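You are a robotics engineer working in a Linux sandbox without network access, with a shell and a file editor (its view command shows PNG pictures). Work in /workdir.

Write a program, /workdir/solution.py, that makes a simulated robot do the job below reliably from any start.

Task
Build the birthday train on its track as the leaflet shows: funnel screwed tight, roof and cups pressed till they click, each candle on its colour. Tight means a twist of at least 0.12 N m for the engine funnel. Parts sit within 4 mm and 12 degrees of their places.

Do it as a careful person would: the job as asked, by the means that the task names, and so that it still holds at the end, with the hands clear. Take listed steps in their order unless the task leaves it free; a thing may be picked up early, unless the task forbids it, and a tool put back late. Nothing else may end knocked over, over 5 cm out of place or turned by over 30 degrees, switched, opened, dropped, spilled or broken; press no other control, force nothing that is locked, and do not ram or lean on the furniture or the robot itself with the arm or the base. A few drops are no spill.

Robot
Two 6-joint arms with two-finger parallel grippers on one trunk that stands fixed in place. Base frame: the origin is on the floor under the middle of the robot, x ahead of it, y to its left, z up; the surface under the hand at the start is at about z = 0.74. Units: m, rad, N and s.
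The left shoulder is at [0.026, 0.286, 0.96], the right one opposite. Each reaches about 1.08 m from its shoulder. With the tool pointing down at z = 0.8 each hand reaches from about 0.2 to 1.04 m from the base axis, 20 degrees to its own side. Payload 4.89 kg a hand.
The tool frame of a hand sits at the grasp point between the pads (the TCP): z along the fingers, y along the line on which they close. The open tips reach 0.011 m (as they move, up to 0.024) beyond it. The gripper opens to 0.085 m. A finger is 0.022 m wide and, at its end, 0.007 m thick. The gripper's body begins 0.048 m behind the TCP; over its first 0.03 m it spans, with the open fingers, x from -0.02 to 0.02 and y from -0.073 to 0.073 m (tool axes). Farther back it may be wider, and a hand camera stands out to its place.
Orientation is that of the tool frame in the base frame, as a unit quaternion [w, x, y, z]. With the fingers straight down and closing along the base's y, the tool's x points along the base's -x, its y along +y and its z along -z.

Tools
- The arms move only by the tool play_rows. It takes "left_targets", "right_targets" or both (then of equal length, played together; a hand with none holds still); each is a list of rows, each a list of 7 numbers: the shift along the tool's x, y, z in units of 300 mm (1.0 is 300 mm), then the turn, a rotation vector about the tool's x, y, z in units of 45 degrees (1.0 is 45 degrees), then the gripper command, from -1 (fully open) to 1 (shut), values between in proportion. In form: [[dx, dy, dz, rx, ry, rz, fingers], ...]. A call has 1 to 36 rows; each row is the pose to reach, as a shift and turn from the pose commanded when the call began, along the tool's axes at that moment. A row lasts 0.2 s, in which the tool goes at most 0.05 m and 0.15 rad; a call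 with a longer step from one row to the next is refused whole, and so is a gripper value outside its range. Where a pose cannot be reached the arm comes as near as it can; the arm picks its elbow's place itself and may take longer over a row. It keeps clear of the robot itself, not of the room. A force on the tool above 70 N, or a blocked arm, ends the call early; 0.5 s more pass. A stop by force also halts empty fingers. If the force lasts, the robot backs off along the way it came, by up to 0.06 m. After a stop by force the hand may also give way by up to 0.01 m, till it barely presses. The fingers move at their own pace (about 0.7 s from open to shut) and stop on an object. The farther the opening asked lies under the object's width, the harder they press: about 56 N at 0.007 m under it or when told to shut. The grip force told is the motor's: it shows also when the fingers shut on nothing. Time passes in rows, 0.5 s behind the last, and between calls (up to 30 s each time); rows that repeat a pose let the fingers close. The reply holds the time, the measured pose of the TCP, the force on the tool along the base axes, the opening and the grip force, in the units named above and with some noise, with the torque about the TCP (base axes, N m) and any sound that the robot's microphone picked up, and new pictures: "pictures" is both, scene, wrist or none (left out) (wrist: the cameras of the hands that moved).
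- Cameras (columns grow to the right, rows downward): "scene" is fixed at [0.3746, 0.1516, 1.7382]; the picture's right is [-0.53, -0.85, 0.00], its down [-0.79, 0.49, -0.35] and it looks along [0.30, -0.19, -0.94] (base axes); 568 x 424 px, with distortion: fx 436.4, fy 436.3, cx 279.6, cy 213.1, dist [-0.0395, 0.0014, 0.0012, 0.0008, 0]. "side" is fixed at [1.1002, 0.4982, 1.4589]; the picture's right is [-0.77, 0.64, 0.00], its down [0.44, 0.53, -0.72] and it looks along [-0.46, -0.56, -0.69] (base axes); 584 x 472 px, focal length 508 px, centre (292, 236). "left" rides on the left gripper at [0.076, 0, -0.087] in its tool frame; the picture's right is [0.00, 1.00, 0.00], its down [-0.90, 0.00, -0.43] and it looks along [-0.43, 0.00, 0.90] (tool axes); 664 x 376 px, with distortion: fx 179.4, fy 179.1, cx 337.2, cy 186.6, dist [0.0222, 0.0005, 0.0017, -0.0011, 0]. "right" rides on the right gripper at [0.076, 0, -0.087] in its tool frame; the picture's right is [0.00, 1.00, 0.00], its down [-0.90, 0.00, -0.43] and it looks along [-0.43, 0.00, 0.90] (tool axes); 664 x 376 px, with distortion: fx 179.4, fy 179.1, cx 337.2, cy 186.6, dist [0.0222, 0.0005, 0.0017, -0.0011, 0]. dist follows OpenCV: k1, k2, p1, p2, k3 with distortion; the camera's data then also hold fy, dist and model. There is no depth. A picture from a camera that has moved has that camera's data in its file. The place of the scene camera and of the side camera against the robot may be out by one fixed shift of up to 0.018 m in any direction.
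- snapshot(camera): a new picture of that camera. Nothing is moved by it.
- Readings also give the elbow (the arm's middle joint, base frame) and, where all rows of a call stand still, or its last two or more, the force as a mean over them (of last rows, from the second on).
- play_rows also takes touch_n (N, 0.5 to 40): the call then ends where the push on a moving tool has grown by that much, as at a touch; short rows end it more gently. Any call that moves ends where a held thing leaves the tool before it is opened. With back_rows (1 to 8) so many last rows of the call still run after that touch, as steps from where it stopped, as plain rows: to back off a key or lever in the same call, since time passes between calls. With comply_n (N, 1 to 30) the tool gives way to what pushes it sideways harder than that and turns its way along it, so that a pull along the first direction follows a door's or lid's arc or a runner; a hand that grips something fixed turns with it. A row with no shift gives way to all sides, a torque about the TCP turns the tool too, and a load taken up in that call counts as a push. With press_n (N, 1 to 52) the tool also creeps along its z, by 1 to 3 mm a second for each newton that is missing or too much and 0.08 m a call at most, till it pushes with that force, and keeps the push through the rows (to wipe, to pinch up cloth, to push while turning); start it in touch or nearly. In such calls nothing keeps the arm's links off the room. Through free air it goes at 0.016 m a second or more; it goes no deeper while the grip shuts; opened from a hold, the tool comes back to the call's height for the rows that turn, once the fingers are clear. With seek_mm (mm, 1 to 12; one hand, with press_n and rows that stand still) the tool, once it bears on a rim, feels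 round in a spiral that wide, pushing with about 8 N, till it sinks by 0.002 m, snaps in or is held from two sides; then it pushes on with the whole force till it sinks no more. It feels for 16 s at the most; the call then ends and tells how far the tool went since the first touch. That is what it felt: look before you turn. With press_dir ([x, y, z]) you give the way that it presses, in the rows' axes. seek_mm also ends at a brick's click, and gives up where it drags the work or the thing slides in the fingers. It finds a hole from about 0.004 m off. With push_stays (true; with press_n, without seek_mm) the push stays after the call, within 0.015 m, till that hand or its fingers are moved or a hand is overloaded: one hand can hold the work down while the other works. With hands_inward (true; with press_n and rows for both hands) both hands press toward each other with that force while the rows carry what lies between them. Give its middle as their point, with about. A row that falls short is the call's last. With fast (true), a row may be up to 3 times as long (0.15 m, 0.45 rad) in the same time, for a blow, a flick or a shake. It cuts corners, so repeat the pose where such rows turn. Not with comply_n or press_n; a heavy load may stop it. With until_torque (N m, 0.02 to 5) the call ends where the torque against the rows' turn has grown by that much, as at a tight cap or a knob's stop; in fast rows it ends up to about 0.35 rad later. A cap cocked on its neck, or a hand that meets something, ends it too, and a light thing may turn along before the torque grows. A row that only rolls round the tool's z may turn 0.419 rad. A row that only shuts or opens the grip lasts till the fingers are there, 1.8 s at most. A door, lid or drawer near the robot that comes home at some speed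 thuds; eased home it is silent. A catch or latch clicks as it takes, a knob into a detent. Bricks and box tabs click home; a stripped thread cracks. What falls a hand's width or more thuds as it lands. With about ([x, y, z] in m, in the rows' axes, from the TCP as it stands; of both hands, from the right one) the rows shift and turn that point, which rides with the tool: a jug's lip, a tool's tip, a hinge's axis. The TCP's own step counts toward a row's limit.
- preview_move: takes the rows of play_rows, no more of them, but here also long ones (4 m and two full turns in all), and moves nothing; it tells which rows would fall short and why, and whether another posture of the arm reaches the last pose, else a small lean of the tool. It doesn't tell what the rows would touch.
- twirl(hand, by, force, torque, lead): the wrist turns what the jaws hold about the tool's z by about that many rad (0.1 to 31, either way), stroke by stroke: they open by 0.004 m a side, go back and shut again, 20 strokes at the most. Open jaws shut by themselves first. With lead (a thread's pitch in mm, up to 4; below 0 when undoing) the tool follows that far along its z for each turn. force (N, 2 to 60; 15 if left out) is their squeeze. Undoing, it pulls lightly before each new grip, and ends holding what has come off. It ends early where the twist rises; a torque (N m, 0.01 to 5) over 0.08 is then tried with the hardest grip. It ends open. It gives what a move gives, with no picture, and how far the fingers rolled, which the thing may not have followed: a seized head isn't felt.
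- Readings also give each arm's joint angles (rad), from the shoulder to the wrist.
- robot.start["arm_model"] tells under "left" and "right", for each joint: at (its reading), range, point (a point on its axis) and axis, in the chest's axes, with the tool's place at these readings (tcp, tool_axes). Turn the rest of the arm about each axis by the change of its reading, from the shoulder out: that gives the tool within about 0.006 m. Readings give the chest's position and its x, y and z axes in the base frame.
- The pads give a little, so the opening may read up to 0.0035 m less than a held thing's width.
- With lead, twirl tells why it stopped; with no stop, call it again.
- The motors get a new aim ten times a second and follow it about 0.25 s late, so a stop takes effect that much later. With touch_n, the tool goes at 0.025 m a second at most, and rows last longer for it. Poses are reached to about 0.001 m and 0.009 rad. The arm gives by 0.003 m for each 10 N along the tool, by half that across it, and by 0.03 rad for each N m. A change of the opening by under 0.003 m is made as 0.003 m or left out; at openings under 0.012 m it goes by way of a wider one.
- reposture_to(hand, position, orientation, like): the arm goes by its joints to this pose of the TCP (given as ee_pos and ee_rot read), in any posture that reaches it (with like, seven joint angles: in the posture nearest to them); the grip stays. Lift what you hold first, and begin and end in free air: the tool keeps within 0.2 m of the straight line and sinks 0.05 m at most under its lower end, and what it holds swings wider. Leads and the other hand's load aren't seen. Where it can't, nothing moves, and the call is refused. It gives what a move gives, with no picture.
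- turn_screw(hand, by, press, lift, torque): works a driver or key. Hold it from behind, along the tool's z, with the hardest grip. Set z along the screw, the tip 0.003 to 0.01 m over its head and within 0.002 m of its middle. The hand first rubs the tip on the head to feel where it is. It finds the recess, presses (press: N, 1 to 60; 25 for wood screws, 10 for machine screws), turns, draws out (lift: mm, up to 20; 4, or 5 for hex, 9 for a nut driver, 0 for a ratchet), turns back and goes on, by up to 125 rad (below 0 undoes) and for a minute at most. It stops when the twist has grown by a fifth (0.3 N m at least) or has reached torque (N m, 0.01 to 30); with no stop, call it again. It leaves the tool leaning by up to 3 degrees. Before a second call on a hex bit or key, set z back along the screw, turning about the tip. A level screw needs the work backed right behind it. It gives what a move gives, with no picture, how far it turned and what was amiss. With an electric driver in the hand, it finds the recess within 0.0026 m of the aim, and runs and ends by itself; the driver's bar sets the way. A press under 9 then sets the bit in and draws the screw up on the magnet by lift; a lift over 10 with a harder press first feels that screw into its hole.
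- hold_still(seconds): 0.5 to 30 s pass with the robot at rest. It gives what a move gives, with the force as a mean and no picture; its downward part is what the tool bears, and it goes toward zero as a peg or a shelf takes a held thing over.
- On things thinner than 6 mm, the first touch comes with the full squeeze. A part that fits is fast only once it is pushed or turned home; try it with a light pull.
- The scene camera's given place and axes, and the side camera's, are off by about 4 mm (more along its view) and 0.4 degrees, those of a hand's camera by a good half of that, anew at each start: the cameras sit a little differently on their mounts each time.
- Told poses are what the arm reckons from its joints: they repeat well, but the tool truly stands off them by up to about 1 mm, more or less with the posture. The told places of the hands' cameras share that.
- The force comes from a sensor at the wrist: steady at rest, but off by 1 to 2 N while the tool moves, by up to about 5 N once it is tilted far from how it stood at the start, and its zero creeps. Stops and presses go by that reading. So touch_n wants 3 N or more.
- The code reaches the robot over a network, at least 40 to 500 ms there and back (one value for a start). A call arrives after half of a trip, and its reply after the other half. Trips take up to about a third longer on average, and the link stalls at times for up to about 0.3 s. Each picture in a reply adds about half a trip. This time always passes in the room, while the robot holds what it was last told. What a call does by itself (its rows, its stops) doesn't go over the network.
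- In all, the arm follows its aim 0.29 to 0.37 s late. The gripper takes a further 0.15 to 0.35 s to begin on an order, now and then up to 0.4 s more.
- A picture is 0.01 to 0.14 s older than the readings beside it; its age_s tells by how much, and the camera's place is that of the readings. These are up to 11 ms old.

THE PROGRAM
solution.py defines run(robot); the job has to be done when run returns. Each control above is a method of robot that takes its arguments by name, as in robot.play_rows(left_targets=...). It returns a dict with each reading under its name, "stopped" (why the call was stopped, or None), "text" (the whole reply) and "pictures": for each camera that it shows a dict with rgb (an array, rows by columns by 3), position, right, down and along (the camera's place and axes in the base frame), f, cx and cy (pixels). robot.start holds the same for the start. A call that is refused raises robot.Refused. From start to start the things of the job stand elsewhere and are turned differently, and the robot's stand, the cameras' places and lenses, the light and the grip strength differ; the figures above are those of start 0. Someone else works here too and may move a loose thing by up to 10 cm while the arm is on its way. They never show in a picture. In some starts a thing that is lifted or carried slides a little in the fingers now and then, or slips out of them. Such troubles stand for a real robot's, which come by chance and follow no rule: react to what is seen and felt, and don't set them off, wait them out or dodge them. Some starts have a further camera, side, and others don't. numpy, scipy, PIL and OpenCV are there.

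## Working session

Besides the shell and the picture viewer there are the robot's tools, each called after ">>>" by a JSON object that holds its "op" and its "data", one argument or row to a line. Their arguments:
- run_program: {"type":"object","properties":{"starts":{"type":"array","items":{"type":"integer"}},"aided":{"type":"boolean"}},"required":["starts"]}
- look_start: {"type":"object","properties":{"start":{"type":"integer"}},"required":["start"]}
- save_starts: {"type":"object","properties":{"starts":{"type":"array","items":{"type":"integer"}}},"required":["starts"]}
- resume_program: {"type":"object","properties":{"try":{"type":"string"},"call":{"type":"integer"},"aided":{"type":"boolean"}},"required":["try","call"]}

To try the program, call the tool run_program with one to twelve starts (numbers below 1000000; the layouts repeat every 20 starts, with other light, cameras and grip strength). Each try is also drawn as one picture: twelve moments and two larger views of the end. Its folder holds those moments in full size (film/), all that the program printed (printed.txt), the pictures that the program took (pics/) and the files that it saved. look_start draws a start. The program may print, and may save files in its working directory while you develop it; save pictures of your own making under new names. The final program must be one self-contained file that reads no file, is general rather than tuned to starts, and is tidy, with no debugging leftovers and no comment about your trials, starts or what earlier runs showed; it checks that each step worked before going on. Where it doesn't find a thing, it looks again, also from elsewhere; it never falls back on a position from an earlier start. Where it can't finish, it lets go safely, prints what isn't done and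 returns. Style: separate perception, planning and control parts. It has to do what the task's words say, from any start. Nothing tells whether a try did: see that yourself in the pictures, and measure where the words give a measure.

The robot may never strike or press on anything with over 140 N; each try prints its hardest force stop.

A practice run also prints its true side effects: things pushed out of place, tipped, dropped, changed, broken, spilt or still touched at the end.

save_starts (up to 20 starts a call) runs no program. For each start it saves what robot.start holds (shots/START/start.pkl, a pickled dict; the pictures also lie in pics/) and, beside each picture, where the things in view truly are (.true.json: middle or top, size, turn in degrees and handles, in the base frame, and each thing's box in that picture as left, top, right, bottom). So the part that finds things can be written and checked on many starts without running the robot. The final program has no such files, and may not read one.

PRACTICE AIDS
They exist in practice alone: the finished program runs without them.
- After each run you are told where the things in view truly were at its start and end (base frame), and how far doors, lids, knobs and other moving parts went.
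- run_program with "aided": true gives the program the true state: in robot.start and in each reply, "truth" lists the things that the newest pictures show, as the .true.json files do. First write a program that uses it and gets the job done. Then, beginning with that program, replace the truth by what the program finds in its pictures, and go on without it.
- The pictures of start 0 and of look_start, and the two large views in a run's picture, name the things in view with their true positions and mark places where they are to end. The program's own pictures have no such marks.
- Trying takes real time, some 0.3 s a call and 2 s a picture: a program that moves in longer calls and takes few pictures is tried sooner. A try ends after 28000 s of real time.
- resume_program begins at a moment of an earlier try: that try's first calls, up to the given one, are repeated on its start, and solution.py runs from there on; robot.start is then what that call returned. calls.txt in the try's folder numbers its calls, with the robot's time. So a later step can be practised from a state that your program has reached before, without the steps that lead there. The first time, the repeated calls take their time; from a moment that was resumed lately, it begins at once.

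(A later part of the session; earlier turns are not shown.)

>>> {"op": "run_program", "data": {
  "starts": [52,53,54,55]
}}

```text
start 52: the program ran to its end; ended at 2128 s after 675 calls; force stops 0; side effects: none; picture: runs/025_start52/film.png
truly, at the start (base frame, m): train track middle [0.796, -0.133, 0.759], turned -90.0 degrees; engine chassis middle [0.615, 0.003, 0.774], turned -86.0 degrees; engine boiler middle [0.639, 0.169, 0.758], turned -65.0 degrees; engine cab middle [0.936, 0.183, 0.76], turned -162.0 degrees; train wagon middle [0.671, -0.151, 0.754], turned -87.0 degrees; birthday candle middle [0.822, -0.483, 0.78], turned -116.0 degrees; train wagon middle [0.512, -0.102, 0.754], turned 156.0 degrees; birthday candle middle [0.746, -0.446, 0.78], turned -116.0 degrees; train wagon middle [0.42, -0.338, 0.754], turned 136.0 degrees; birthday candle middle [0.86, -0.501, 0.78], turned -116.0 degrees; train wagon middle [0.431, 0.112, 0.754], turned -59.0 degrees; birthday candle middle [0.784, -0.465, 0.78], turned -116.0 degrees; sun figure middle [0.763, 0.26, 0.791], turned -128.0 degrees; number figure middle [0.723, 0.209, 0.791], turned -128.0 degrees; engine funnel middle [0.545, 0.061, 0.754], turned 8.0 degrees; cab roof middle [0.561, 0.232, 0.747], turned -143.0 degrees
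truly, at the end (base frame, m): train track middle [0.796, -0.132, 0.759], turned -90.0 degrees; engine chassis middle [0.779, 0.031, 0.785], turned -89.0 degrees; engine boiler middle [0.779, 0.051, 0.791], turned -90.0 degrees; engine cab middle [0.78, 0.0, 0.793], turned -179.0 degrees; train wagon middle [0.78, -0.072, 0.765], turned -90.0 degrees; birthday candle middle [0.781, -0.072, 0.807], turned -81.0 degrees; train wagon middle [0.781, -0.152, 0.765], turned -90.0 degrees; birthday candle middle [0.78, -0.153, 0.807], turned 34.0 degrees; train wagon middle [0.781, -0.233, 0.765], turned -90.0 degrees; birthday candle middle [0.781, -0.233, 0.807], turned -96.0 degrees; train wagon middle [0.78, -0.313, 0.765], turned -90.0 degrees; birthday candle middle [0.78, -0.313, 0.807], turned -91.0 degrees; sun figure middle [0.56, -0.02, 0.744], turned -45.0 degrees; number figure middle [0.835, -0.204, 0.797], turned -90.0 degrees; engine funnel middle [0.779, 0.053, 0.817], turned 6.0 degrees; cab roof middle [0.78, -0.001, 0.821], turned -179.0 degrees
Setback: practice drop of the cup 1
Setback: practice drop of the cup 3
Setback: practice drop of the teal candle
Setback: practice drop of the purple candle
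Setback: practice drop of the number
Setback: practice drop of the sun
Setback: the sun slipped out of the fingers
Setback: the sun slipped out of the fingers
Setback: the sun gets no nearer to its place
Giving up on sun
Giving up: end of practice
Not done: sun

start 53: the program ran to its end; ended at 1860 s after 611 calls; force stops 0; side effects: none; picture: runs/025_start53/film.png
truly, at the start (base frame, m): train track middle [0.749, -0.01, 0.759], turned -89.0 degrees; engine chassis middle [0.425, 0.289, 0.774], turned 89.0 degrees; engine boiler middle [0.668, 0.376, 0.758], turned 28.0 degrees; engine cab middle [0.677, 0.306, 0.76], turned 71.0 degrees; train wagon middle [0.48, -0.188, 0.754], turned -89.0 degrees; birthday candle middle [0.743, -0.326, 0.78], turned -92.0 degrees; train wagon middle [0.545, 0.025, 0.754], turned -10.0 degrees; birthday candle middle [0.659, -0.323, 0.78], turned -92.0 degrees; train wagon middle [0.621, -0.171, 0.754], turned -126.0 degrees; birthday candle middle [0.785, -0.328, 0.78], turned -92.0 degrees; train wagon middle [0.552, 0.254, 0.754], turned -29.0 degrees; birthday candle middle [0.701, -0.325, 0.78], turned -92.0 degrees; sun figure middle [0.755, 0.403, 0.791], turned -72.0 degrees; number figure middle [0.775, 0.341, 0.791], turned -72.0 degrees; engine funnel middle [0.636, 0.233, 0.754], turned -179.0 degrees; cab roof middle [0.58, 0.423, 0.747], turned -160.0 degrees
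truly, at the end (base frame, m): train track middle [0.749, -0.01, 0.759], turned -89.0 degrees; engine chassis middle [0.731, 0.153, 0.785], turned -89.0 degrees; engine boiler middle [0.731, 0.173, 0.791], turned -89.0 degrees; engine cab middle [0.731, 0.122, 0.793], turned 91.0 degrees; train wagon middle [0.732, 0.051, 0.765], turned -89.0 degrees; birthday candle middle [0.743, -0.326, 0.78], turned -92.0 degrees; train wagon middle [0.734, -0.029, 0.765], turned -89.0 degrees; birthday candle middle [0.659, -0.323, 0.78], turned -92.0 degrees; train wagon middle [0.735, -0.108, 0.765], turned -89.0 degrees; birthday candle middle [0.785, -0.328, 0.78], turned -92.0 degrees; train wagon middle [0.735, -0.188, 0.765], turned -90.0 degrees; birthday candle middle [0.701, -0.325, 0.78], turned -92.0 degrees; sun figure middle [0.755, 0.403, 0.791], turned -72.0 degrees; number figure middle [0.775, 0.341, 0.791], turned -72.0 degrees; engine funnel middle [0.731, 0.175, 0.817], turned 162.0 degrees; cab roof middle [0.732, 0.121, 0.821], turned 91.0 degrees
Setback: the roof is not where it was
Setback: the roof slipped out of the fingers
Setback: the purple wagon does not go in
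Setback: practice drop of the cup 1
Setback: practice drop of the cup 3
Setback: the cup 3 is not to be seen
Setback: the cup 3 is not to be seen
Setback: the cup 3 is not to be seen
Giving up on cup 3
Giving up: too many setbacks
Not done: cup 3, cup 4, pink candle, teal candle, yellow candle, purple candle, number, sun

start 54: the program ran to its end; ended at 1487 s after 534 calls; force stops 0; side effects: none; picture: runs/025_start54/film.png
truly, at the start (base frame, m): train track middle [0.89, -0.158, 0.759], turned -91.0 degrees; engine chassis middle [0.792, 0.357, 0.774], turned -130.0 degrees; engine boiler middle [0.564, 0.181, 0.758], turned -106.0 degrees; engine cab middle [0.648, 0.194, 0.76], turned 108.0 degrees; train wagon middle [1.082, -0.406, 0.754], turned 21.0 degrees; birthday candle middle [0.811, -0.446, 0.78], turned -91.0 degrees; train wagon middle [0.584, -0.08, 0.754], turned -4.0 degrees; birthday candle middle [0.727, -0.445, 0.78], turned -91.0 degrees; train wagon middle [0.676, -0.273, 0.754], turned -84.0 degrees; birthday candle middle [0.853, -0.446, 0.78], turned -91.0 degrees; train wagon middle [0.721, -0.02, 0.754], turned 10.0 degrees; birthday candle middle [0.769, -0.445, 0.78], turned -91.0 degrees; sun figure middle [0.909, 0.21, 0.791], turned -77.0 degrees; number figure middle [0.924, 0.147, 0.791], turned -77.0 degrees; engine funnel middle [0.772, 0.171, 0.754], turned 47.0 degrees; cab roof middle [0.897, 0.305, 0.747], turned -97.0 degrees
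truly, at the end (base frame, m): train track middle [0.89, -0.158, 0.759], turned -91.0 degrees; engine chassis middle [0.876, 0.007, 0.785], turned -90.0 degrees; engine boiler middle [0.876, 0.026, 0.791], turned -90.0 degrees; engine cab middle [0.876, -0.025, 0.793], turned -180.0 degrees; train wagon middle [0.875, -0.095, 0.765], turned -92.0 degrees; birthday candle middle [0.875, -0.095, 0.807], turned -62.0 degrees; train wagon middle [0.873, -0.175, 0.765], turned -91.0 degrees; birthday candle middle [0.873, -0.175, 0.807], turned 71.0 degrees; train wagon middle [0.872, -0.255, 0.765], turned -90.0 degrees; birthday candle middle [0.872, -0.254, 0.807], turned -72.0 degrees; train wagon middle [0.871, -0.335, 0.765], turned -90.0 degrees; birthday candle middle [0.87, -0.335, 0.807], turned 153.0 degrees; sun figure middle [0.981, 0.136, 0.744], turned -2.0 degrees; number figure middle [0.863, 0.087, 0.762], turned 67.0 degrees; engine funnel middle [0.876, 0.028, 0.817], turned 15.0 degrees; cab roof middle [0.876, -0.026, 0.821], turned 0.0 degrees
Setback: practice drop of the cup 1
Setback: practice drop of the cup 3
Setback: practice drop of the teal candle
Setback: the teal candle slipped out of the fingers
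Setback: practice drop of the purple candle
Setback: practice drop of the number
Setback: no grasp brings the number to its place
Setback: no grasp brings the number to its place
Setback: no grasp brings the number to its place
Giving up on number
Setback: practice drop of the sun
Setback: no grasp brings the sun to its place
Setback: no grasp brings the sun to its place
Setback: no grasp brings the sun to its place
Giving up on sun
Giving up: end of practice
Not done: number, sun

start 55: the program ran to its end; ended at 1168 s after 453 calls; force stops 0; side effects: none; picture: runs/025_start55/film.png
truly, at the start (base frame, m): train track middle [0.746, -0.133, 0.759], turned -90.0 degrees; engine chassis middle [0.572, 0.319, 0.774], turned 131.0 degrees; engine boiler middle [0.5, 0.081, 0.758], turned 165.0 degrees; engine cab middle [0.541, -0.002, 0.76], turned 114.0 degrees; train wagon middle [0.479, -0.211, 0.754], turned 122.0 degrees; birthday candle middle [0.692, -0.437, 0.78], turned -70.0 degrees; train wagon middle [0.627, 0.161, 0.754], turned 91.0 degrees; birthday candle middle [0.613, -0.466, 0.78], turned -70.0 degrees; train wagon middle [0.593, -0.314, 0.754], turned 102.0 degrees; birthday candle middle [0.732, -0.423, 0.78], turned -70.0 degrees; train wagon middle [0.636, -0.113, 0.754], turned 74.0 degrees; birthday candle middle [0.653, -0.452, 0.78], turned -70.0 degrees; sun figure middle [0.726, 0.25, 0.791], turned -105.0 degrees; number figure middle [0.709, 0.187, 0.791], turned -105.0 degrees; engine funnel middle [0.541, 0.178, 0.754], turned 35.0 degrees; cab roof middle [0.474, -0.08, 0.747], turned -55.0 degrees
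truly, at the end (base frame, m): train track middle [0.746, -0.133, 0.759], turned -90.0 degrees; engine chassis middle [0.73, 0.03, 0.785], turned -90.0 degrees; engine boiler middle [0.729, 0.049, 0.791], turned -91.0 degrees; engine cab middle [0.73, -0.002, 0.793], turned 90.0 degrees; train wagon middle [0.73, -0.073, 0.765], turned -90.0 degrees; birthday candle middle [0.73, -0.073, 0.807], turned -43.0 degrees; train wagon middle [0.729, -0.153, 0.765], turned -90.0 degrees; birthday candle middle [0.729, -0.153, 0.807], turned -150.0 degrees; train wagon middle [0.729, -0.233, 0.765], turned -90.0 degrees; birthday candle middle [0.729, -0.233, 0.807], turned -62.0 degrees; train wagon middle [0.73, -0.313, 0.765], turned -89.0 degrees; birthday candle middle [0.73, -0.313, 0.807], turned -50.0 degrees; sun figure middle [0.785, -0.02, 0.797], turned -90.0 degrees; number figure middle [0.786, -0.205, 0.797], turned -90.0 degrees; engine funnel middle [0.73, 0.051, 0.817], turned 28.0 degrees; cab roof middle [0.73, -0.003, 0.821], turned -88.0 degrees
Setback: practice drop of the cup 3
Setback: practice drop of the teal candle
Setback: practice drop of the number
Setback: practice drop of the sun
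Giving up: end of practice
Done: the train is built
```

```bash
cd /workdir; sed -n '/DROP sun/,$p' runs/025_start52/log.txt | cut -c1-210 | head -150
```

```text
DROP sun (0.796 0.112 0.914) up 0.98
   HEARD ['heard: thud'] call 495
Setback: practice drop of the sun
  SETBACK call 495 t 1496.0 [('left', None, '(0.803 0.106 0.954)', 0.0279, 0.0279), ('right', None, '(0.419 -0.519 1.070)', 0.0161, 0.016)] heard: thud
    spot (0.874 0.097 0.753) 0.547
    spot (0.878 0.095 0.753) 0.659
  anyhow sun 5 1.73/0.85 up-0.00 0.66/0.22 up-0.57 0.63/0.30 up0.23 0.47/0.26 up0.05 0.29/0.13 up0.02 (0.874 0.100 0.744) cpu 243
-- sun seen True *m0.91(-0.26 0.07 -0.31)(0.01 -0.23 0.17) m0.91 (0.839 0.130 0.744)
  grip left x tilt 0 gap 49.5 F (0.5 0.0 0.9) N 47.3 STOPOVER
  inhand *m0.91(0.15 -0.20 0.07)(-0.01 0.22 -0.22) gap 49.5
  felt (-0.07 -0.47 -4.14)(-0.13 0.14 0.14) F (0.5 -0.5 0.9) M [0.05, 0.0, -0.07] gap 49.5 stopped in row 10 (left hand): touch
  placed sun m0.89  (0.20 -0.23 -3.07)(0.42 -1.77 -0.08) 
    spot (0.559 0.105 0.753) 0.695
    spot (0.559 0.107 0.753) 0.669
  anyhow sun 5 1.71/0.82 up-0.00 1.71/0.82 up-0.00 0.36/0.27 up0.29 0.25/0.20 up0.07 0.15/0.13 up-0.08 (0.560 0.100 0.744) cpu 259
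-- sun seen True m0.85 *m0.85(0.61 0.30 -1.58)(1.99 0.00 0.25) (0.560 0.054 0.742)
  grip left x tilt 48 gap 49.3 F (0.2 -0.6 0.2) N 54.3 
   HEARD ['heard: thud'] call 530
Setback: the sun slipped out of the fingers
  SETBACK call 530 t 1623.9 [('left', 'sun', '(0.677 0.091 0.941)', 0.0381, 0.039700000000000006), ('right', None, '(0.419 -0.518 1.071)', 0.0161, 0.016)] heard: thud | stopped in row 15 (left hand): the held t
    spot (0.617 0.030 0.752) 0.582
    spot (0.612 0.028 0.752) 0.656
  anyhow sun 5 1.78/0.88 up0.00 0.46/0.29 up0.28 0.43/0.29 up0.08 0.23/0.15 up0.05 0.20/0.14 up-0.07 (0.618 0.028 0.744) cpu 273
-- sun seen True m0.87 *m0.88(-0.18 -0.29 -0.23)(0.07 0.19 -0.16) (0.664 0.033 0.744)
  grip left x tilt 0 gap 49.3 F (0.7 0.5 3.5) N 56.7 STOPOVER
  inhand *m0.90(-0.28 -0.05 -0.05)(0.05 0.07 0.06) gap 49.3
  felt (-0.20 0.15 -3.89)(-0.14 -0.06 -0.00) F (0.7 -0.5 0.7) M [0.12, 0.05, -0.06] gap 49.3 stopped in row 10 (left hand): touch
  placed sun m0.88  (-0.89 -0.03 -3.09)(-0.17 1.37 -0.20) 
    spot (0.559 0.005 0.753) 0.695
    spot (0.559 0.007 0.753) 0.669
  anyhow sun 5 1.76/0.87 up0.00 1.12/0.50 up0.04 0.39/0.28 up0.26 0.22/0.20 up0.09 -0.01/0.12 up-0.20 (0.560 -0.000 0.744) cpu 288
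-- sun seen True *m0.84(0.35 -0.17 -1.58)(1.69 -0.12 0.22) m0.84 (0.560 -0.046 0.742)
  grip left x tilt 48 gap 49.3 F (0.5 -0.7 0.0) N 57.3 
Setback: the sun slipped out of the fingers
  SETBACK call 564 t 1741.8 [('left', 'sun', '(0.790 0.029 0.941)', 0.0407, 0.039700000000000006), ('right', None, '(0.419 -0.518 1.071)', 0.0161, 0.016)] stopped in row 21 (left hand): the held thing left the 
    spot (0.883 -0.009 0.754) 0.570
    spot (0.884 -0.012 0.755) 0.666
  anyhow sun 5 1.59/0.71 up-0.01 1.57/0.69 up-0.01 0.96/0.41 up0.01 0.68/0.33 up-0.01 0.65/0.30 up0.34 (0.888 -0.016 0.743) cpu 307
-- sun seen True m0.84 *m0.86(-0.67 0.55 1.54)(-1.20 0.16 -0.43) (0.887 -0.062 0.745)
  grip right x tilt 1 gap 20.0 F (-0.8 -0.3 -0.5) N 47.8 STOPOVER
  inhand *m0.77(0.00 0.05 0.02)(0.01 0.04 -0.03) m0.77(0.00 0.05 0.02)(0.01 0.04 -0.03) m0.76(0.15 0.05 1.59)(-0.00 2.33 -0.03) gap 20.0
  felt (-0.53 -0.48 -2.22)(-0.29 -0.15 -0.02) F (-1.3 0.2 -0.6) M [0.01, -0.21, -0.01] gap 20.0 stopped in row 10 (right hand): touch
  placed sun m0.88  (0.95 -0.60 -1.90)(-1.84 -1.74 0.18) 
    spot (0.563 -0.016 0.752) 0.694
    spot (0.564 -0.015 0.752) 0.667
  anyhow sun 5 1.70/0.83 up0.00 1.69/0.82 up0.00 1.54/0.69 up0.02 0.46/0.25 up0.13 0.08/0.13 up-0.12 (0.560 -0.020 0.743) cpu 326
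-- sun seen True *m0.74(0.29 0.02 -0.18)(0.07 0.46 -0.06) m0.72 (0.528 -0.052 0.743)
  grip right x tilt 1 gap 20.0 F (-1.1 0.0 -0.9) N 48.3 STOPOVER
  inhand *m0.77(-0.42 0.04 -0.19)(0.02 0.05 -0.03) m0.74(-0.17 0.02 -0.95)(0.02 0.05 -0.02) m0.76(-0.05 0.00 10.81)(0.00 13.67 -0.00) gap 20.0
  felt (0.77 0.30 -4.47)(0.05 0.08 0.16) F (-1.2 -0.1 -0.2) M [0.06, -0.2, -0.02] gap 20.0 stopped in row 10 (right hand): touch
  placed sun m0.89  (1.25 -0.58 -1.86)(-1.91 -1.71 0.24) 
    spot (0.563 -0.016 0.752) 0.694
    spot (0.564 -0.015 0.752) 0.667
  anyhow sun 5 1.72/0.85 up0.00 1.72/0.84 up0.00 1.65/0.77 up0.01 0.47/0.30 up0.07 0.46/0.27 up0.11 (0.560 -0.020 0.743) cpu 348
-- sun seen True *m0.81(0.07 0.24 -0.02)(-0.09 0.51 0.03) m0.80 (0.528 -0.052 0.743)
  grip right x tilt 1 gap 20.0 F (-1.1 -0.2 -1.1) N 51.1 STOPOVER
  inhand *m0.74(-0.50 0.04 -0.25)(0.01 0.04 -0.02) m0.73(-0.05 -0.01 -1.63)(-0.00 0.03 0.01) m0.73(0.12 0.05 0.42)(-0.01 3.41 -0.03) gap 20.0
  felt (-0.13 -0.30 -4.35)(-0.05 0.17 0.18) F (-1.4 -0.1 -0.6) M [0.06, -0.23, -0.01] gap 20.0 stopped in row 10 (right hand): touch
  placed sun m0.84  (0.69 -0.22 -1.86)(-3.51 -2.70 -0.06) 
    spot (0.563 -0.017 0.752) 0.694
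    spot (0.564 -0.016 0.752) 0.667
  anyhow sun 5 1.71/0.83 up0.00 1.71/0.83 up0.00 1.70/0.83 up0.00 0.43/0.28 up0.07 0.42/0.25 up0.11 (0.559 -0.021 0.743) cpu 369
-- sun seen True m0.77 *m0.79(0.06 -0.65 0.29)(0.10 0.50 0.26) (0.527 -0.053 0.743)
  grip right x tilt 0 gap 20.0 F (-1.2 -0.4 -0.9) N 45.8 STOPOVER
  inhand *m0.76(-0.44 -0.02 -0.21)(0.00 0.03 0.01) m0.73(-0.06 -0.01 -2.16)(-0.00 0.03 0.01) m0.74(2.37 -0.00 -14.77)(-0.00 -24.62 0.00) gap 20.0
  felt (-0.32 -0.55 -4.27)(0.24 -0.10 -0.21) F (-1.3 -0.1 -0.9) M [0.06, -0.25, 0.0] gap 20.0 stopped in row 10 (right hand): touch
  placed sun m0.83  (0.46 0.14 -1.90)(-3.41 -2.84 -0.52) 
    spot (0.563 -0.017 0.752) 0.694
    spot (0.564 -0.016 0.752) 0.667
  anyhow sun 5 1.71/0.83 up0.01 0.53/0.21 up-0.55 0.47/0.30 up0.07 0.39/0.22 up0.11 0.26/0.18 up0.25 (0.560 -0.021 0.743) cpu 389
-- sun seen True *m0.83(0.21 0.15 0.86)(-0.62 1.08 -0.18) m0.83 (0.527 -0.053 0.744)
  grip right x tilt 1 gap 20.0 F (-1.2 -0.4 -1.1) N 47.1 STOPOVER
  inhand *m0.73(-0.16 0.03 -0.07)(0.00 0.03 -0.02) m0.76(-0.01 0.03 -0.52)(0.00 0.02 -0.02) m0.76(0.24 0.02 2.76)(0.00 5.02 -0.01) gap 20.0
  felt (-1.06 -0.04 -3.88)(0.16 -0.12 -0.09) F (-1.4 -0.4 -0.8) M [0.09, -0.23, -0.01] gap 20.0 stopped in row 10 (right hand): touch
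  placed sun m0.81  (0.67 -0.79 -1.98)(-3.17 -2.90 0.15) 
    spot (0.562 -0.017 0.752) 0.694
    spot (0.563 -0.016 0.752) 0.667
  anyhow sun 5 1.71/0.83 up0.00 1.70/0.82 up0.00 1.55/0.69 up0.03 0.75/0.32 up0.11 0.31/0.14 up0.02 (0.559 -0.020 0.743) cpu 409
-- sun seen True *m0.72(0.04 -0.21 0.11)(0.07 0.32 0.06) m0.70 (0.526 -0.053 0.743)
  grip right x tilt 0 gap 20.0 F (-1.4 -0.2 -0.8) N 48.9 STOPOVER
  inhand *m0.77(-0.42 0.03 -0.21)(0.01 0.03 -0.02) m0.77(-0.05 -0.00 -1.40)(0.01 0.04 -0.00) m0.77(-0.12 0.03 -0.31)(0.00 0.72 -0.02) gap 20.0
  felt (0.18 0.51 -4.14)(0.25 0.37 0.20) F (-1.4 -0.1 -0.2) M [0.08, -0.25, -0.02] gap 20.0 stopped in row 9 (right hand): touch
  placed sun m0.88  (0.43 -0.59 -2.02)(-1.83 -1.95 0.27) 
Setback: the sun gets no nearer to its place
  SETBACK call 672 t 2121.4 [('left', None, '(0.417 0.519 1.068)', 0.0851, 0.085), ('right', None, '(0.536 -0.044 0.795)', 0.0381, 0.0377)] 
Giving up on sun
Giving up: end of practice
Not done: sun
```

```bash
cd /workdir; sed -n '/^-- roof/,/^-- pink wagon/p' runs/025_start53/log.txt | cut -c1-230 | head -60; sed -n '/^-- purple wagon/,$p' runs/025_start53/log.txt | cut -c1-230 | head -130
```

```text
-- roof seen False *m0.51(0.12 -0.16 -0.42)(-0.71 -0.26 -0.08) m0.51 m0.27 (0.579 0.423 0.740)
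Setback: the roof is not where it was
  SETBACK call 78 t 289.8 [('left', None, '(0.579 0.423 0.795)', 0.0604, 0.060000000000000005), ('right', None, '(0.420 -0.520 1.070)', 0.0851, 0.085)] 
    spot (0.583 0.486 0.752) 0.638
    spot (0.584 0.489 0.751) 0.685
  anyhow roof 5 1.96/0.93 up1.00 1.96/0.93 up1.00 1.86/0.93 up1.00 1.86/0.93 up1.00 1.86/0.93 up1.00 (0.584 0.490 0.747) cpu 43
-- roof seen True m0.90 *m0.91(0.54 0.06 -0.12)(-0.06 -0.04 -0.08) (0.585 0.489 0.740)
  grip left y tilt 0 gap 42.0 F (-0.5 0.0 0.4) N 51.8 
   HEARD ['heard: thud'] call 97
Setback: the roof slipped out of the fingers
  SETBACK call 97 t 344.9 [('left', 'roof', '(0.771 0.186 0.874)', 0.0336, 0.033), ('right', None, '(0.420 -0.520 1.070)', 0.0851, 0.085)] heard: thud | stopped in row 13 (left hand): the held thing left the tool; the commanded po
    spot (0.718 0.256 0.752) 0.563
    spot (0.716 0.258 0.752) 0.684
  anyhow roof 5 1.83/0.84 up1.00 1.74/0.86 up1.00 1.51/0.63 up0.99 1.30/0.72 up-1.00 0.98/0.40 up0.88 (0.716 0.258 0.747) cpu 55
-- roof seen True m0.73 *m0.73(-0.27 0.46 0.30)(-0.09 0.05 -0.18) (0.716 0.258 0.740)
  grip left y tilt 1 gap 42.0 F (-0.6 0.0 0.2) N 52.4 
  inhand *m0.73(-0.06 0.12 -0.20)(0.10 -0.10 -0.00) m0.72(-0.03 0.12 -0.26)(0.11 -0.10 -0.01) m0.77(0.22 0.12 -1.00)(0.01 -1.65 0.03) gap 42.0
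  target True m0.72(-0.36 0.02 -0.33)(0.37 0.24 0.33)
  felt (0.08 0.10 1.66)(0.19 -0.10 0.02) F (-0.8 0.0 1.1) M [-0.01, -0.11, 0.01] gap 42.0 stopped in row 10 (left hand): touch
  placed roof m0.69  (-0.04 0.49 1.25)(0.29 -0.11 -0.64) 
  felt (0.10 -0.26 0.81)(0.11 0.23 -0.31) F (-1.1 -0.4 1.4) M [0.04, -0.16, 0.0] gap 0.0 stopped in row 5 (left hand): touch
  pressed (0.70 -0.76 -0.39)(0.11 0.12 -0.31) F (-2.9 0.6 12.5) M [0.01, -0.05, 0.01] gap 0.0 heard: snap
  t 426.3 cpu 58 call 129
-- pink wagon seen True m0.86 *m0.87(0.50 0.67 0.24)(-0.37 -0.25 0.22) m0.67 (0.483 -0.186 0.739)
-- purple wagon seen True *m0.86(1.47 -2.32 -0.54)(0.16 0.51 0.03) m0.85 m0.64 (0.553 0.251 0.739)
  grip right y tilt 1 gap 46.7 F (0.7 0.5 0.7) N 42.2 
  inhand *m0.81(-0.26 -1.54 0.09)(-0.35 0.01 -0.29) gap 46.7
  target False m0.14(0.68 0.09 0.09)(0.01 -0.01 -0.27) m0.15(-2.04 -2.17 0.12)(-0.04 0.03 -2.65)
  inhand *m0.80(-0.16 -0.18 0.23)(0.14 0.08 0.07) gap 46.7
  target False m0.16(1.31 -2.94 -0.11)(-0.01 0.02 -0.39) m0.38(-3.40 -3.14 -0.03)(0.08 -0.02 -1.84)
  inhand *m0.83(-0.12 -0.03 0.13)(0.13 -0.07 0.08) gap 46.7
  target False m0.21(0.79 -0.13 0.05)(0.00 -0.00 -0.33) m0.95(-3.89 -3.69 0.23)(0.24 -0.18 0.08)
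Setback: the purple wagon does not go in
  SETBACK call 186 t 570.6 [('left', None, '(0.418 0.521 1.067)', 0.0553, 0.055), ('right', 'purple wagon', '(0.767 -0.188 0.930)', 0.0467, 0.038)] 
    spot (0.552 0.253 0.760) 0.476
    spot (0.552 0.253 0.760) 0.433
  anyhow purple wagon 5 1.85/0.90 up1.00 1.75/0.89 up1.00 1.57/0.72 up1.00 1.47/0.72 up1.00 1.07/0.38 up-0.99 (0.551 0.253 0.754) cpu 89
-- purple wagon seen True *m0.86(0.99 -2.19 -0.85)(0.16 0.33 -0.01) m0.86 m0.65 (0.553 0.251 0.739)
  grip right y tilt 0 gap 47.1 F (0.2 0.5 0.0) N 52.4 
  inhand *m0.80(-0.06 -1.45 -0.02)(-0.45 -0.14 0.07) gap 47.1
  target True m0.47(11.12 0.54 0.23)(0.03 0.01 -2.27) m0.17(-2.34 -2.12 0.12)(-0.03 0.03 -3.09)
  felt (0.20 0.19 7.62)(0.23 -0.36 -0.32) F (0.4 -0.4 1.1) M [0.05, 0.08, 0.02] gap 47.1 stopped in row 11 (right hand): touch
  felt (0.20 -0.01 7.02)(0.31 -0.28 -0.16) F (0.0 0.3 0.2) M [0.0, 0.03, -0.01] gap 47.1 stopped in row 3 (right hand): touch
  inhand *m0.83(-0.22 -0.15 0.10)(0.16 0.43 0.07) gap 47.1
  target True m0.82(-14.09 -3.52 -0.11)(0.01 0.07 2.08) m0.46(-1.90 -1.93 0.22)(0.18 0.07 1.19)
  felt (-0.09 -0.17 -0.17)(-0.06 -0.34 0.28) F (0.1 -0.4 0.3) M [0.02, 0.0, -0.01] gap 47.1 stopped in row 12 (right hand): touch
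  placed purple wagon m0.75  (-0.85 -0.32 -0.29)(0.11 0.53 -0.28) (400.8 -0.1)
  t 662.0 cpu 92 call 218
-- cup 1 seen True *m0.80(0.43 0.01 0.18)(0.03 -0.13 -0.85) m0.78 (0.610 -0.041 0.740)
  grip left y tilt 0 gap 26.4 F (-0.2 0.0 -0.1) N 52.7 
DROP cup 1 (0.700 0.027 0.810) up 0.94
Setback: practice drop of the cup 1
  SETBACK call 227 t 681.3 [('left', None, '(0.694 0.019 0.836)', 0.0464, 0.0464), ('right', None, '(0.422 -0.520 1.071)', 0.0547, 0.055)] 
  placed cup 1 m0.00 REFUTED (0.05 0.01 0.01)(-0.00 0.02 -0.00) 
    spot (0.640 0.018 0.750) 0.555
    spot (0.770 0.036 0.759) 0.024
    spot (0.726 -0.094 0.781) 0.022
    spot (0.771 -0.022 0.758) 0.020
    spot (0.640 0.018 0.749) 0.610
  anyhow cup 1 5 1.80/0.89 up-1.00 1.78/0.88 up-1.00 1.77/0.87 up-1.00 1.40/0.64 up-0.95 1.14/0.60 up-0.80 (0.640 0.018 0.750) cpu 106
-- cup 1 seen True *m0.77(0.26 0.69 -0.40)(0.10 -0.13 -0.12) m0.62 (0.640 0.018 0.759)
  grip left y tilt 60 gap 17.7 F (0.7 -0.4 0.0) N 48.3 STOPOVER
  inhand *m0.80(-0.27 -0.03 -0.21)(0.00 -0.07 0.01) gap 17.7
  felt (-0.25 -0.55 -4.97)(-0.30 -0.14 0.25) F (-1.0 -0.9 1.2) M [0.08, -0.08, 0.12] gap 17.7 stopped in row 10 (left hand): touch
  placed cup 1 m0.94  (3.34 -2.88 -3.36)(0.42 0.68 -1.88) 
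    spot (0.580 -0.004 0.753) 0.485
    spot (0.580 -0.004 0.753) 0.466
  anyhow cup 1 5 1.71/0.85 up-0.03 1.13/0.41 up0.16 1.13/0.40 up-0.75 1.10/0.36 up-0.40 0.95/0.30 up0.19 (0.578 -0.004 0.753) cpu 143
-- cup 1 seen True *m0.78(0.17 -2.06 -0.37)(0.07 0.03 0.52) m0.76 (0.569 -0.004 0.753)
  grip right y tilt 42 gap 26.8 F (-1.2 -0.6 1.5) N 52.6 STOPOVER
  inhand m0.46(0.11 -0.08 0.11)(-0.02 0.17 0.02) m0.46(0.23 -0.03 0.23)(-0.02 0.14 0.03) *m0.80(0.20 -0.07 -0.24)(-0.26 3.00 0.33) gap 26.8
  felt (-0.30 0.03 1.57)(0.23 -0.04 -0.01) F (-0.7 3.5 1.7) M [-0.38, 0.08, -0.01] gap 26.8 stopped in row 9 (right hand): touch
  placed cup 1 m0.70  (-1.51 0.88 1.74)(-0.35 -3.68 0.58) 
    spot (0.579 0.001 0.753) 0.435
    spot (0.579 0.001 0.752) 0.431
  anyhow cup 1 5 1.81/0.84 up1.00 1.80/0.83 up1.00 1.71/0.84 up1.00 1.71/0.84 up1.00 1.64/0.79 up1.00 (0.579 0.001 0.749) cpu 163
-- cup 1 seen True m0.79 *m0.79(-0.93 0.28 0.37)(-0.10 -0.05 0.36) (0.579 0.001 0.741)
  grip left y tilt 0 gap 26.4 F (0.3 0.0 -0.5) N 52.0 
  inhand *m0.74(0.15 -0.18 -0.00)(-0.02 -0.09 0.00) m0.70(0.17 -0.17 -0.19)(-0.02 -0.15 0.00) m0.64(-0.63 -0.15 0.04)(-0.03 -5.45 0.01) gap 26.4
  target True m0.75(-0.17 0.23 0.45)(0.04 -0.13 0.07)
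  felt (0.33 -0.42 1.62)(-0.03 0.07 -0.10) F (-1.0 -0.1 0.9) M [0.03, -0.11, 0.01] gap 26.4 stopped in row 13 (left hand): touch
  placed cup 1 m0.66  (0.52 0.81 0.94)(1.81 -0.73 -0.02) 
  felt (0.33 0.13 1.43)(0.11 -0.04 -0.31) F (-0.1 -0.3 0.2) M [0.05, -0.01, -0.01] gap 0.0 stopped in row 5 (left hand): touch
  pressed (0.53 -0.07 1.23)(0.11 -0.04 -0.31) F (-2.9 1.0 11.7) M [0.1, 0.14, 0.0] gap 0.0 
  pressed (0.33 -0.17 1.13)(0.02 -0.26 -0.31) F (-3.5 1.3 20.8) M [0.1, 0.12, 0.01] gap 0.0 
  pressed (0.33 0.03 0.93)(-0.39 -0.34 -0.31) F (-3.0 1.3 28.0) M [0.1, 0.14, 0.01] gap 0.0 
  pressed (-0.27 0.03 0.23)(-0.17 -0.42 -0.31) F (-2.2 0.4 37.0) M [0.26, 0.24, 0.0] gap 0.0 heard: snap
  t 917.9 cpu 166 call 300
-- cup 2 seen True m0.78 *m0.80(-0.20 -0.51 0.12)(-0.00 -0.02 -0.07) (0.480 -0.313 0.739)
  grip right y tilt 0 gap 26.4 F (0.3 1.3 -0.7) N 51.6 
  inhand *m0.58(-0.12 -0.39 -0.12)(-0.01 -0.03 -0.00) m0.56(-0.05 -0.34 -0.06)(-0.00 -0.01 -0.00) m0.56(0.05 -0.39 -0.60)(-0.02 0.22 -0.01) gap 26.4
  target True m0.86(3.11 2.10 -0.39)(-0.07 -0.08 1.51)
  felt (0.10 0.74 9.48)(0.15 0.35 -0.01) F (0.6 0.9 -0.5) M [-0.11, 0.08, 0.0] gap 26.4 stopped in row 10 (right hand): touch
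  felt (0.10 0.54 9.48)(0.18 0.12 0.10) F (0.4 1.0 -0.4) M [-0.13, 0.07, -0.02] gap 26.4 stopped in row 3 (right hand): touch
  sought (0.70 0.64 0.78)(0.20 0.01 0.10) F (-1.8 0.0 12.1) M [-0.12, 0.1, 0.0] gap 26.4 
  felt (0.70 0.64 0.88)(0.22 -0.10 0.10) F (0.6 0.5 0.6) M [-0.08, 0.08, 0.0] gap 26.4 stopped in row 2 (right hand): touch
  placed cup 2 m0.60  (-0.31 1.05 0.67)(1.42 0.03 0.09) 
  felt (0.35 0.67 2.65)(-0.34 -0.05 0.11) F (0.7 0.4 0.4) M [-0.09, 0.11, -0.01] gap 0.0 stopped in row 5 (right hand): touch
  pressed (0.45 0.77 2.45)(0.15 -0.21 0.11) F (-2.5 -0.9 11.7) M [-0.2, 0.23, 0.01] gap 0.0 
  pressed (0.25 0.77 2.35)(0.31 -0.53 0.11) F (-0.8 -0.3 20.4) M [-0.15, 0.22, 0.01] gap 0.0 
  pressed (0.35 0.87 2.25)(0.31 -0.53 0.11) F (-2.8 -1.0 28.2) M [-0.21, 0.26, 0.01] gap 0.0 
  pressed (-0.15 0.47 1.25)(0.16 -0.32 0.11) F (-2.0 -0.9 37.2) M [-0.16, 0.31, -0.01] gap 0.0 heard: snap
  t 968.8 cpu 169 call 327
-- cup 3 seen True *m0.82(0.07 -0.39 0.11)(-0.05 -0.09 0.84) m0.82 (0.649 0.159 0.740)
  grip left y tilt 0 gap 26.4 F (-0.1 0.0 -0.1) N 52.3 
DROP cup 3 (0.713 -0.038 0.855) up 0.99
Setback: practice drop of the cup 3
  SETBACK call 336 t 988.5 [('left', None, '(0.711 -0.036 0.883)', 0.046, 0.0464), ('right', None, '(0.420 -0.520 1.069)', 0.0, 0)] 
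    spot (0.673 -0.032 0.753) 0.425
    spot (0.770 -0.091 0.762) 0.037
    spot (0.729 -0.077 0.770) 0.031
    spot (0.771 -0.042 0.761) 0.020
    spot (0.673 -0.031 0.753) 0.398
  anyhow cup 3 5 1.12/0.43 up0.37 0.98/0.31 up-0.88 0.95/0.29 up-0.86 0.93/0.30 up-0.83 0.87/0.27 up-0.46 (0.671 -0.032 0.754) cpu 183
    spot (0.681 -0.035 0.756) 0.059
    spot (0.724 -0.075 0.763) 0.027
  anyhow cup 3 5 1.02/0.36 up-0.93 0.99/0.35 up-0.79 0.98/0.32 up-0.23 0.98/0.34 up-0.49 0.96/0.29 up-0.96 (0.672 -0.033 0.756) cpu 196
    spot (0.673 -0.031 0.753) 0.562
    spot (0.731 -0.087 0.765) 0.107
    spot (0.775 0.086 0.749) 0.074
    spot (0.777 -0.090 0.747) 0.071
    spot (0.673 -0.032 0.753) 0.380
  anyhow cup 3 5 1.09/0.41 up0.38 0.96/0.30 up-0.85 0.96/0.34 up-0.65 0.94/0.32 up-0.90 0.87/0.28 up-0.39 (0.671 -0.032 0.753) cpu 216
    spot (0.683 -0.041 0.761) 0.029
    spot (0.726 -0.076 0.765) 0.029
  anyhow cup 3 5 1.04/0.40 up-0.94 1.03/0.34 up-0.16 0.99/0.36 up-0.71 0.99/0.34 up-0.78 0.96/0.27 up-0.92 (0.671 -0.032 0.756) cpu 227
Setback: the cup 3 is not to be seen
  SETBACK call 428 t 1279.7 [('left', None, '(0.420 0.520 1.071)', 0.0851, 0.085), ('right', None, '(0.735 -0.076 0.837)', 0.0851, 0.085)] 
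    spot (0.673 -0.032 0.753) 0.400
    spot (0.726 -0.077 0.768) 0.040
    spot (0.770 -0.094 0.762) 0.034
    spot (0.771 -0.040 0.761) 0.019
    spot (0.673 -0.031 0.753) 0.394
  anyhow cup 3 5 1.10/0.43 up0.37 0.96/0.30 up-0.87 0.83/0.24 up-0.37 0.80/0.22 up-0.21 0.64/0.31 up-0.98 (0.671 -0.032 0.754) cpu 244
    spot (0.679 -0.035 0.755) 0.082
    spot (0.725 -0.077 0.767) 0.029
  anyhow cup 3 5 1.00/0.34 up-0.57 0.96/0.32 up-0.97 0.96/0.30 up-0.42 0.92/0.30 up-0.77 0.84/0.31 up-0.56 (0.675 -0.034 0.756) cpu 252
    spot (0.673 -0.032 0.752) 0.537
    spot (0.731 -0.086 0.765) 0.079
    spot (0.777 -0.200 0.747) 0.055
    spot (0.738 -0.138 0.771) 0.051
    spot (0.673 -0.031 0.754) 0.383
  anyhow cup 3 5 1.13/0.44 up0.38 0.99/0.34 up-0.87 0.96/0.33 up-0.85 0.91/0.27 up0.74 0.91/0.26 up-0.83 (0.671 -0.032 0.754) cpu 273
    spot (0.683 -0.040 0.760) 0.032
    spot (0.725 -0.075 0.764) 0.023
  anyhow cup 3 5 1.04/0.37 up-0.12 1.03/0.35 up-0.20 0.99/0.33 up-0.55 0.98/0.31 up-0.91 0.85/0.26 up-0.14 (0.675 -0.032 0.753) cpu 284
    spot (0.736 -0.141 0.772) 0.025
  anyhow cup 3 5 0.73/0.33 up-0.22 0.71/0.29 up-0.68 0.70/0.25 up-0.23 0.65/0.21 up-0.94 0.64/0.20 up-0.79 (0.731 -0.128 0.774) cpu 296
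Setback: the cup 3 is not to be seen
  SETBACK call 517 t 1560.3 [('left', None, '(0.421 0.520 1.069)', 0.0851, 0.085), ('right', None, '(0.738 -0.123 0.861)', 0.0851, 0.085)] 
    spot (0.673 -0.032 0.753) 0.422
    spot (0.728 -0.077 0.768) 0.036
    spot (0.770 -0.088 0.762) 0.033
    spot (0.769 0.007 0.761) 0.018
```

```bash
cd /workdir; sed -n '1,/^-- roof/p' runs/025_start53/log.txt | cut -c1-200 | grep -v "felt\|^  t "; sed -n '/^-- pink wagon/,/^-- purple wagon/p' runs/025_start53/log.txt | cut -c1-200| grep -v "felt\|^  t "; grep -h "^CAL" runs/02[125]*/log.txt | awk '{print $2,$3,$4,$5,$6,$7,$8,$9,$10,$11,$12,$13,$14,$15}' | sed 's/wagon //' | cut -c1-130 | tail -40
```

```text
    rack candle rack (0.762 0.388 0.740) 0.48 0.03
    rack candle rack (0.722 -0.323 0.740) 0.81 0.76
    rack candle rack (0.625 -0.676 0.740) 0.69 0.00
    rack candle rack (0.729 -0.332 0.740) 0.63 0.43
    rack candle rack (0.776 0.340 0.740) 0.73 0.01
    rack candle rack (0.726 -0.331 0.740) 0.73 0.78
    rack figure rack (0.760 0.385 0.740) 0.55 0.59
    rack figure rack (0.629 -0.656 0.740) 0.63 0.00
    rack figure rack (0.768 0.359 0.740) 0.83 0.79
SURVEY missing []
CAL right yellow wagon m0.48(-3.72 4.16 0.63)(-0.01 0.04 1.20) (2.44 -1.67 -0.05)(0.66 0.03 0.05)
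CAL left teal wagon m0.91(-5.59 7.99 -0.08)(-0.01 0.01 0.67) (-1.42 -0.12 -1.24)(-0.16 0.11 -0.01)
LEAF [('pink', 'teal', 'yellow', 'purple'), ('orange', 'green')] m0.83(-1.80 0.39 3.90)(1.08 -0.23 0.41)
-- chassis seen True m0.46 *m0.83(0.10 0.47 -0.16)(-0.02 0.10 -0.06) m0.50 (0.425 0.289 0.740)
  grip left y tilt 1 gap 46.7 F (-0.2 0.0 0.0) N 51.9 
  inhand *m0.85(0.27 0.14 -0.10)(-0.13 -0.10 -0.07) gap 46.7
  target True m0.82(0.15 1.20 0.09)(-0.04 0.04 0.03)
  placed chassis m0.79  (-0.46 0.41 0.89)(0.17 0.52 0.43) (61.2 0.5)
-- cab seen True *m0.91(-0.09 0.20 0.22)(0.13 0.09 -0.42) m0.91 (0.677 0.306 0.740)
  grip left y tilt 0 gap 34.0 F (-0.2 0.2 0.4) N 51.6 
  inhand *m0.88(-0.05 0.17 -0.28)(-0.00 -0.03 0.06) gap 34.0
  target True m0.85(0.53 0.12 0.19)(0.00 -0.07 0.39)
  placed cab m0.87  (0.03 -0.80 0.76)(-0.23 0.12 0.10) 
-- boiler seen True *m0.81(-0.51 0.30 -0.02)(0.01 0.19 0.66) m0.81 m0.51 (0.665 0.375 0.740)
  grip left y tilt 0 gap 32.9 F (-0.4 0.1 0.7) N 43.1 
  inhand *m0.79(0.03 0.11 -0.26)(-0.11 -0.18 0.33) gap 32.9
  target True m0.85(-0.08 -0.02 0.04)(0.05 0.03 -0.29)
  placed boiler m0.67  (-0.24 -0.46 0.15)(-0.94 -0.34 -0.03) 
-- funnel seen True m0.05 *m0.91(0.47 -0.11 -0.16)(-0.09 0.03 -0.78) (0.636 0.233 0.740)
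  grip left y tilt 0 gap 25.6 F (-0.4 0.2 0.2) N 52.3 
  inhand *m0.73(0.14 0.13 0.03)(-0.02 0.07 -0.00) m0.75(0.04 0.13 0.18)(-0.02 0.05 -0.00) m0.73(0.29 0.12 -0.06)(-0.02 1.38 -0.00) gap 25.6
  target True m0.73(-0.31 -0.37 0.08)(-0.20 -0.08 0.29)
  twirled (0.00 0.00 0.00)(0.00 0.00 0.00) F (-0.1 0.1 -0.2) M [-0.02, -0.02, 0.01] gap 38.0 fingers rolled: 18.326 | strokes: 7
  twirled (0.00 0.00 0.00)(0.00 0.00 0.00) F (-0.1 0.0 0.0) M [0.0, -0.03, 0.01] gap 38.4 fingers rolled: 0.506 | strokes: 2 | stopped: the twist at the wrist rose to the torque asked for
-- roof seen False *m0.51(0.12 -0.16 -0.42)(-0.71 -0.26 -0.08) m0.51 m0.27 (0.579 0.423 0.740)
-- pink wagon seen True m0.86 *m0.87(0.50 0.67 0.24)(-0.37 -0.25 0.22) m0.67 (0.483 -0.186 0.739)
  grip right y tilt 1 gap 46.7 F (0.1 0.9 0.3) N 51.7 
  inhand m0.40(1.16 -0.69 0.44)(-0.29 -0.35 0.04) *m0.58(0.05 -1.48 4.17)(-0.20 -0.32 0.02) m0.61(-0.18 -1.53 4.26)(-0.10 -0.95 -0.04) gap 46.7
  target True m0.89(2.40 0.14 -0.56)(-0.12 0.03 -0.02) m0.57(2.71 0.93 -0.03)(-0.16 -0.09 -0.68)
  placed pink wagon m0.68  (-0.07 0.51 -0.10)(0.60 -0.09 0.07) (163.0 1.1)
-- teal wagon seen True m0.87 *m0.87(-0.75 0.17 1.67)(-0.09 0.15 0.17) m0.67 (0.545 0.025 0.741)
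  grip left y tilt 0 gap 46.7 F (-0.6 0.1 0.3) N 43.5 
  inhand *m0.79(0.14 0.08 0.06)(-0.05 -0.28 -0.02) gap 46.7
  target True m0.86(-2.34 0.00 0.64)(0.09 0.08 0.06) m0.88(-1.83 -1.47 0.44)(-0.09 0.01 0.20)
  placed teal wagon m0.72  (0.16 0.15 0.42)(-0.21 -0.12 -0.11) (244.5 0.6)
-- yellow wagon seen True m0.87 *m0.87(0.79 0.23 0.43)(-0.45 -0.10 0.75) m0.69 (0.624 -0.172 0.739)
  grip right y tilt 1 gap 46.7 F (0.6 -0.5 -0.1) N 42.9 
  inhand *m0.74(-0.62 -1.58 -0.07)(-0.37 0.24 0.11) m0.73(-0.60 -1.57 -0.11)(-0.38 0.25 0.10) m0.74(-0.54 -1.56 -0.17)(-0.39 0.39 0.11) gap 46.7
  target True m0.92(1.81 -0.95 -0.96)(-0.07 0.10 -0.04) m0.82(2.07 0.41 -0.32)(-0.01 -0.01 -0.35)
  placed yellow wagon m0.86  (-0.02 -0.25 -0.29)(0.58 -0.25 0.09) (323.2 0.3)
-- purple wagon seen True *m0.86(1.47 -2.32 -0.54)(0.16 0.51 0.03) m0.85 m0.64 (0.553 0.251 0.739)
left pink m0.87(-0.07 -1.02 0.47)(0.02 0.01 -0.17) (1.28 0.69 4.58)(-0.16 -0.06 0.21) 
right teal m0.85(-3.05 4.98 0.10)(-0.02 -0.04 0.25) (0.17 2.13 -1.74)(-0.04 0.13 -0.18) 
left purple m0.90(-2.03 4.56 0.42)(-0.01 0.02 0.90) (1.76 -1.94 0.64)(0.11 0.15 0.00) 
right purple m0.88(-3.58 -2.98 -0.32)(0.01 0.03 -1.40) (0.75 -1.52 0.89)(-0.12 0.14 -0.12) 
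left chassis m0.80(0.64 -2.95 -0.03)(-0.01 -0.03 0.06) (-1.52 0.43 -0.59)(-0.19 -0.07 -0.03)  
right purple m0.87(3.20 -1.82 -0.12)(0.02 -0.01 0.17) (-0.37 -0.13 -7.85)(0.00 0.05 0.05) 
left teal m0.89(4.01 -0.03 0.46)(-0.02 0.02 0.04) (-1.43 1.91 0.00)(-0.27 0.21 0.11) 
right pink m0.87(2.65 2.25 0.26)(0.03 -0.03 -0.29) (2.88 2.07 3.63)(0.06 0.16 0.16) 
left teal m0.87(1.24 3.82 0.25)(0.01 -0.02 0.14) (3.62 -0.54 2.53)(0.02 -0.02 0.15) 
right pink m0.87(2.38 0.92 0.09)(0.02 -0.03 0.60) (-0.54 -2.45 -0.98)(0.06 0.07 0.07) 
left purple m0.89(-3.43 -1.72 0.25)(-0.01 0.01 -1.02) (-0.89 0.95 -0.42)(-0.19 0.16 -0.13) 
right purple m0.84(-0.02 1.84 0.12)(-0.01 -0.02 0.33) (0.66 0.61 -1.36)(-0.25 0.37 0.10) 
left chassis m0.81(5.57 7.31 -0.20)(-0.04 -0.01 -0.04) (2.56 0.88 -1.29)(0.14 0.12 0.28)  
right teal m0.88(-1.65 -1.53 -0.36)(-0.01 -0.01 -0.72) (1.45 0.70 0.65)(-0.14 0.31 0.06) 
left pink m0.87(-0.53 0.02 -0.19)(-0.01 -0.01 -1.23) (0.22 0.51 -2.74)(0.13 -0.00 0.03) 
right teal m0.86(-0.73 -1.01 0.38)(0.00 -0.01 -1.41) (-1.10 -1.96 4.46)(0.01 0.22 -0.07) 
left chassis m0.80(-3.40 -4.90 0.30)(-0.02 -0.01 0.83) (-2.77 -1.57 -4.73)(-0.17 0.15 0.12)  
right pink m0.05(-1.54 -0.17 0.08)(-0.00 0.00 -0.84) False     
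right teal m0.87(0.33 -5.19 -0.29)(-0.02 -0.00 0.40) (2.23 -0.59 0.38)(0.09 0.01 -0.04) 
left chassis m0.79(0.20 0.38 -0.27)(-0.00 -0.01 -0.53) (1.10 0.12 -2.90)(-0.33 -0.08 0.02)  
right pink m0.88(0.23 -2.19 0.13)(-0.04 -0.03 -1.22) (1.85 1.78 6.09)(-0.03 0.14 -0.06) 
left purple m0.84(-1.14 -1.20 -0.24)(-0.02 0.01 -1.11) (-0.01 0.22 -1.92)(-0.23 0.13 0.11) 
right purple m0.04(-0.86 -0.68 -0.00)(0.00 0.00 0.71) False     
right pink m0.69(0.65 5.72 0.50)(0.01 -0.03 -0.03) (-2.10 -0.71 3.52)(0.06 -0.03 -0.01) 
left chassis m0.86(-0.02 -2.35 0.34)(0.02 0.03 -0.03) (-3.50 -0.88 5.13)(-0.09 0.11 0.09)  
right pink m0.93(3.24 1.37 0.05)(-0.01 0.01 -1.08) (0.10 -2.03 -3.27)(-0.11 0.14 -0.02) 
left chassis m0.03(0.76 0.57 0.07)(0.00 -0.00 -6.61) False      
left teal m0.87(3.24 0.13 -0.48)(0.00 0.03 -1.14) (0.15 -0.40 -2.13)(-0.30 0.26 0.02) 
right yellow m0.89(-1.98 -1.46 -0.51)(-0.00 -0.02 0.98) (1.58 2.12 -2.31)(0.20 -0.02 -0.00) 
left chassis m0.85(-2.35 -1.29 -0.32)(0.02 -0.01 -0.34) (-2.54 -1.43 1.99)(-0.01 0.12 -0.11)  
right purple m0.86(-2.33 1.85 0.28)(-0.03 -0.03 -0.70) (-0.49 0.61 -0.16)(0.12 0.41 0.14) 
left teal m0.90(-1.65 0.38 0.14)(-0.02 -0.00 -0.16) (-0.78 -1.10 1.66)(0.06 0.22 -0.06) 
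right teal m0.85(3.41 6.88 -0.72)(-0.02 -0.04 0.55) (-2.27 2.69 -1.45)(-0.33 -0.01 -0.12) 
left purple m0.74(3.33 4.67 -0.29)(0.01 -0.00 -0.92) (2.84 1.49 3.19)(-0.00 0.16 0.18) 
right yellow m0.48(-3.72 4.16 0.63)(-0.01 0.04 1.20) (2.44 -1.67 -0.05)(0.66 0.03 0.05) 
left teal m0.91(-5.59 7.99 -0.08)(-0.01 0.01 0.67) (-1.42 -0.12 -1.24)(-0.16 0.11 -0.01) 
right teal m0.87(2.68 6.09 0.11)(-0.01 0.00 0.69) (-0.44 -0.41 -4.91)(-0.38 0.09 -0.11) 
left teal m0.89(-0.28 -0.16 0.16)(0.02 0.00 -0.08) (1.81 0.73 4.43)(0.05 0.18 0.03) 
right purple m0.90(-0.37 6.70 0.20)(-0.01 -0.03 -1.17) (-1.67 -0.07 -1.84)(-0.08 0.23 -0.12) 
left teal m0.88(2.52 3.08 -0.08)(-0.00 -0.01 -0.32) (0.13 -1.11 5.61)(0.07 0.19 0.15) 
```

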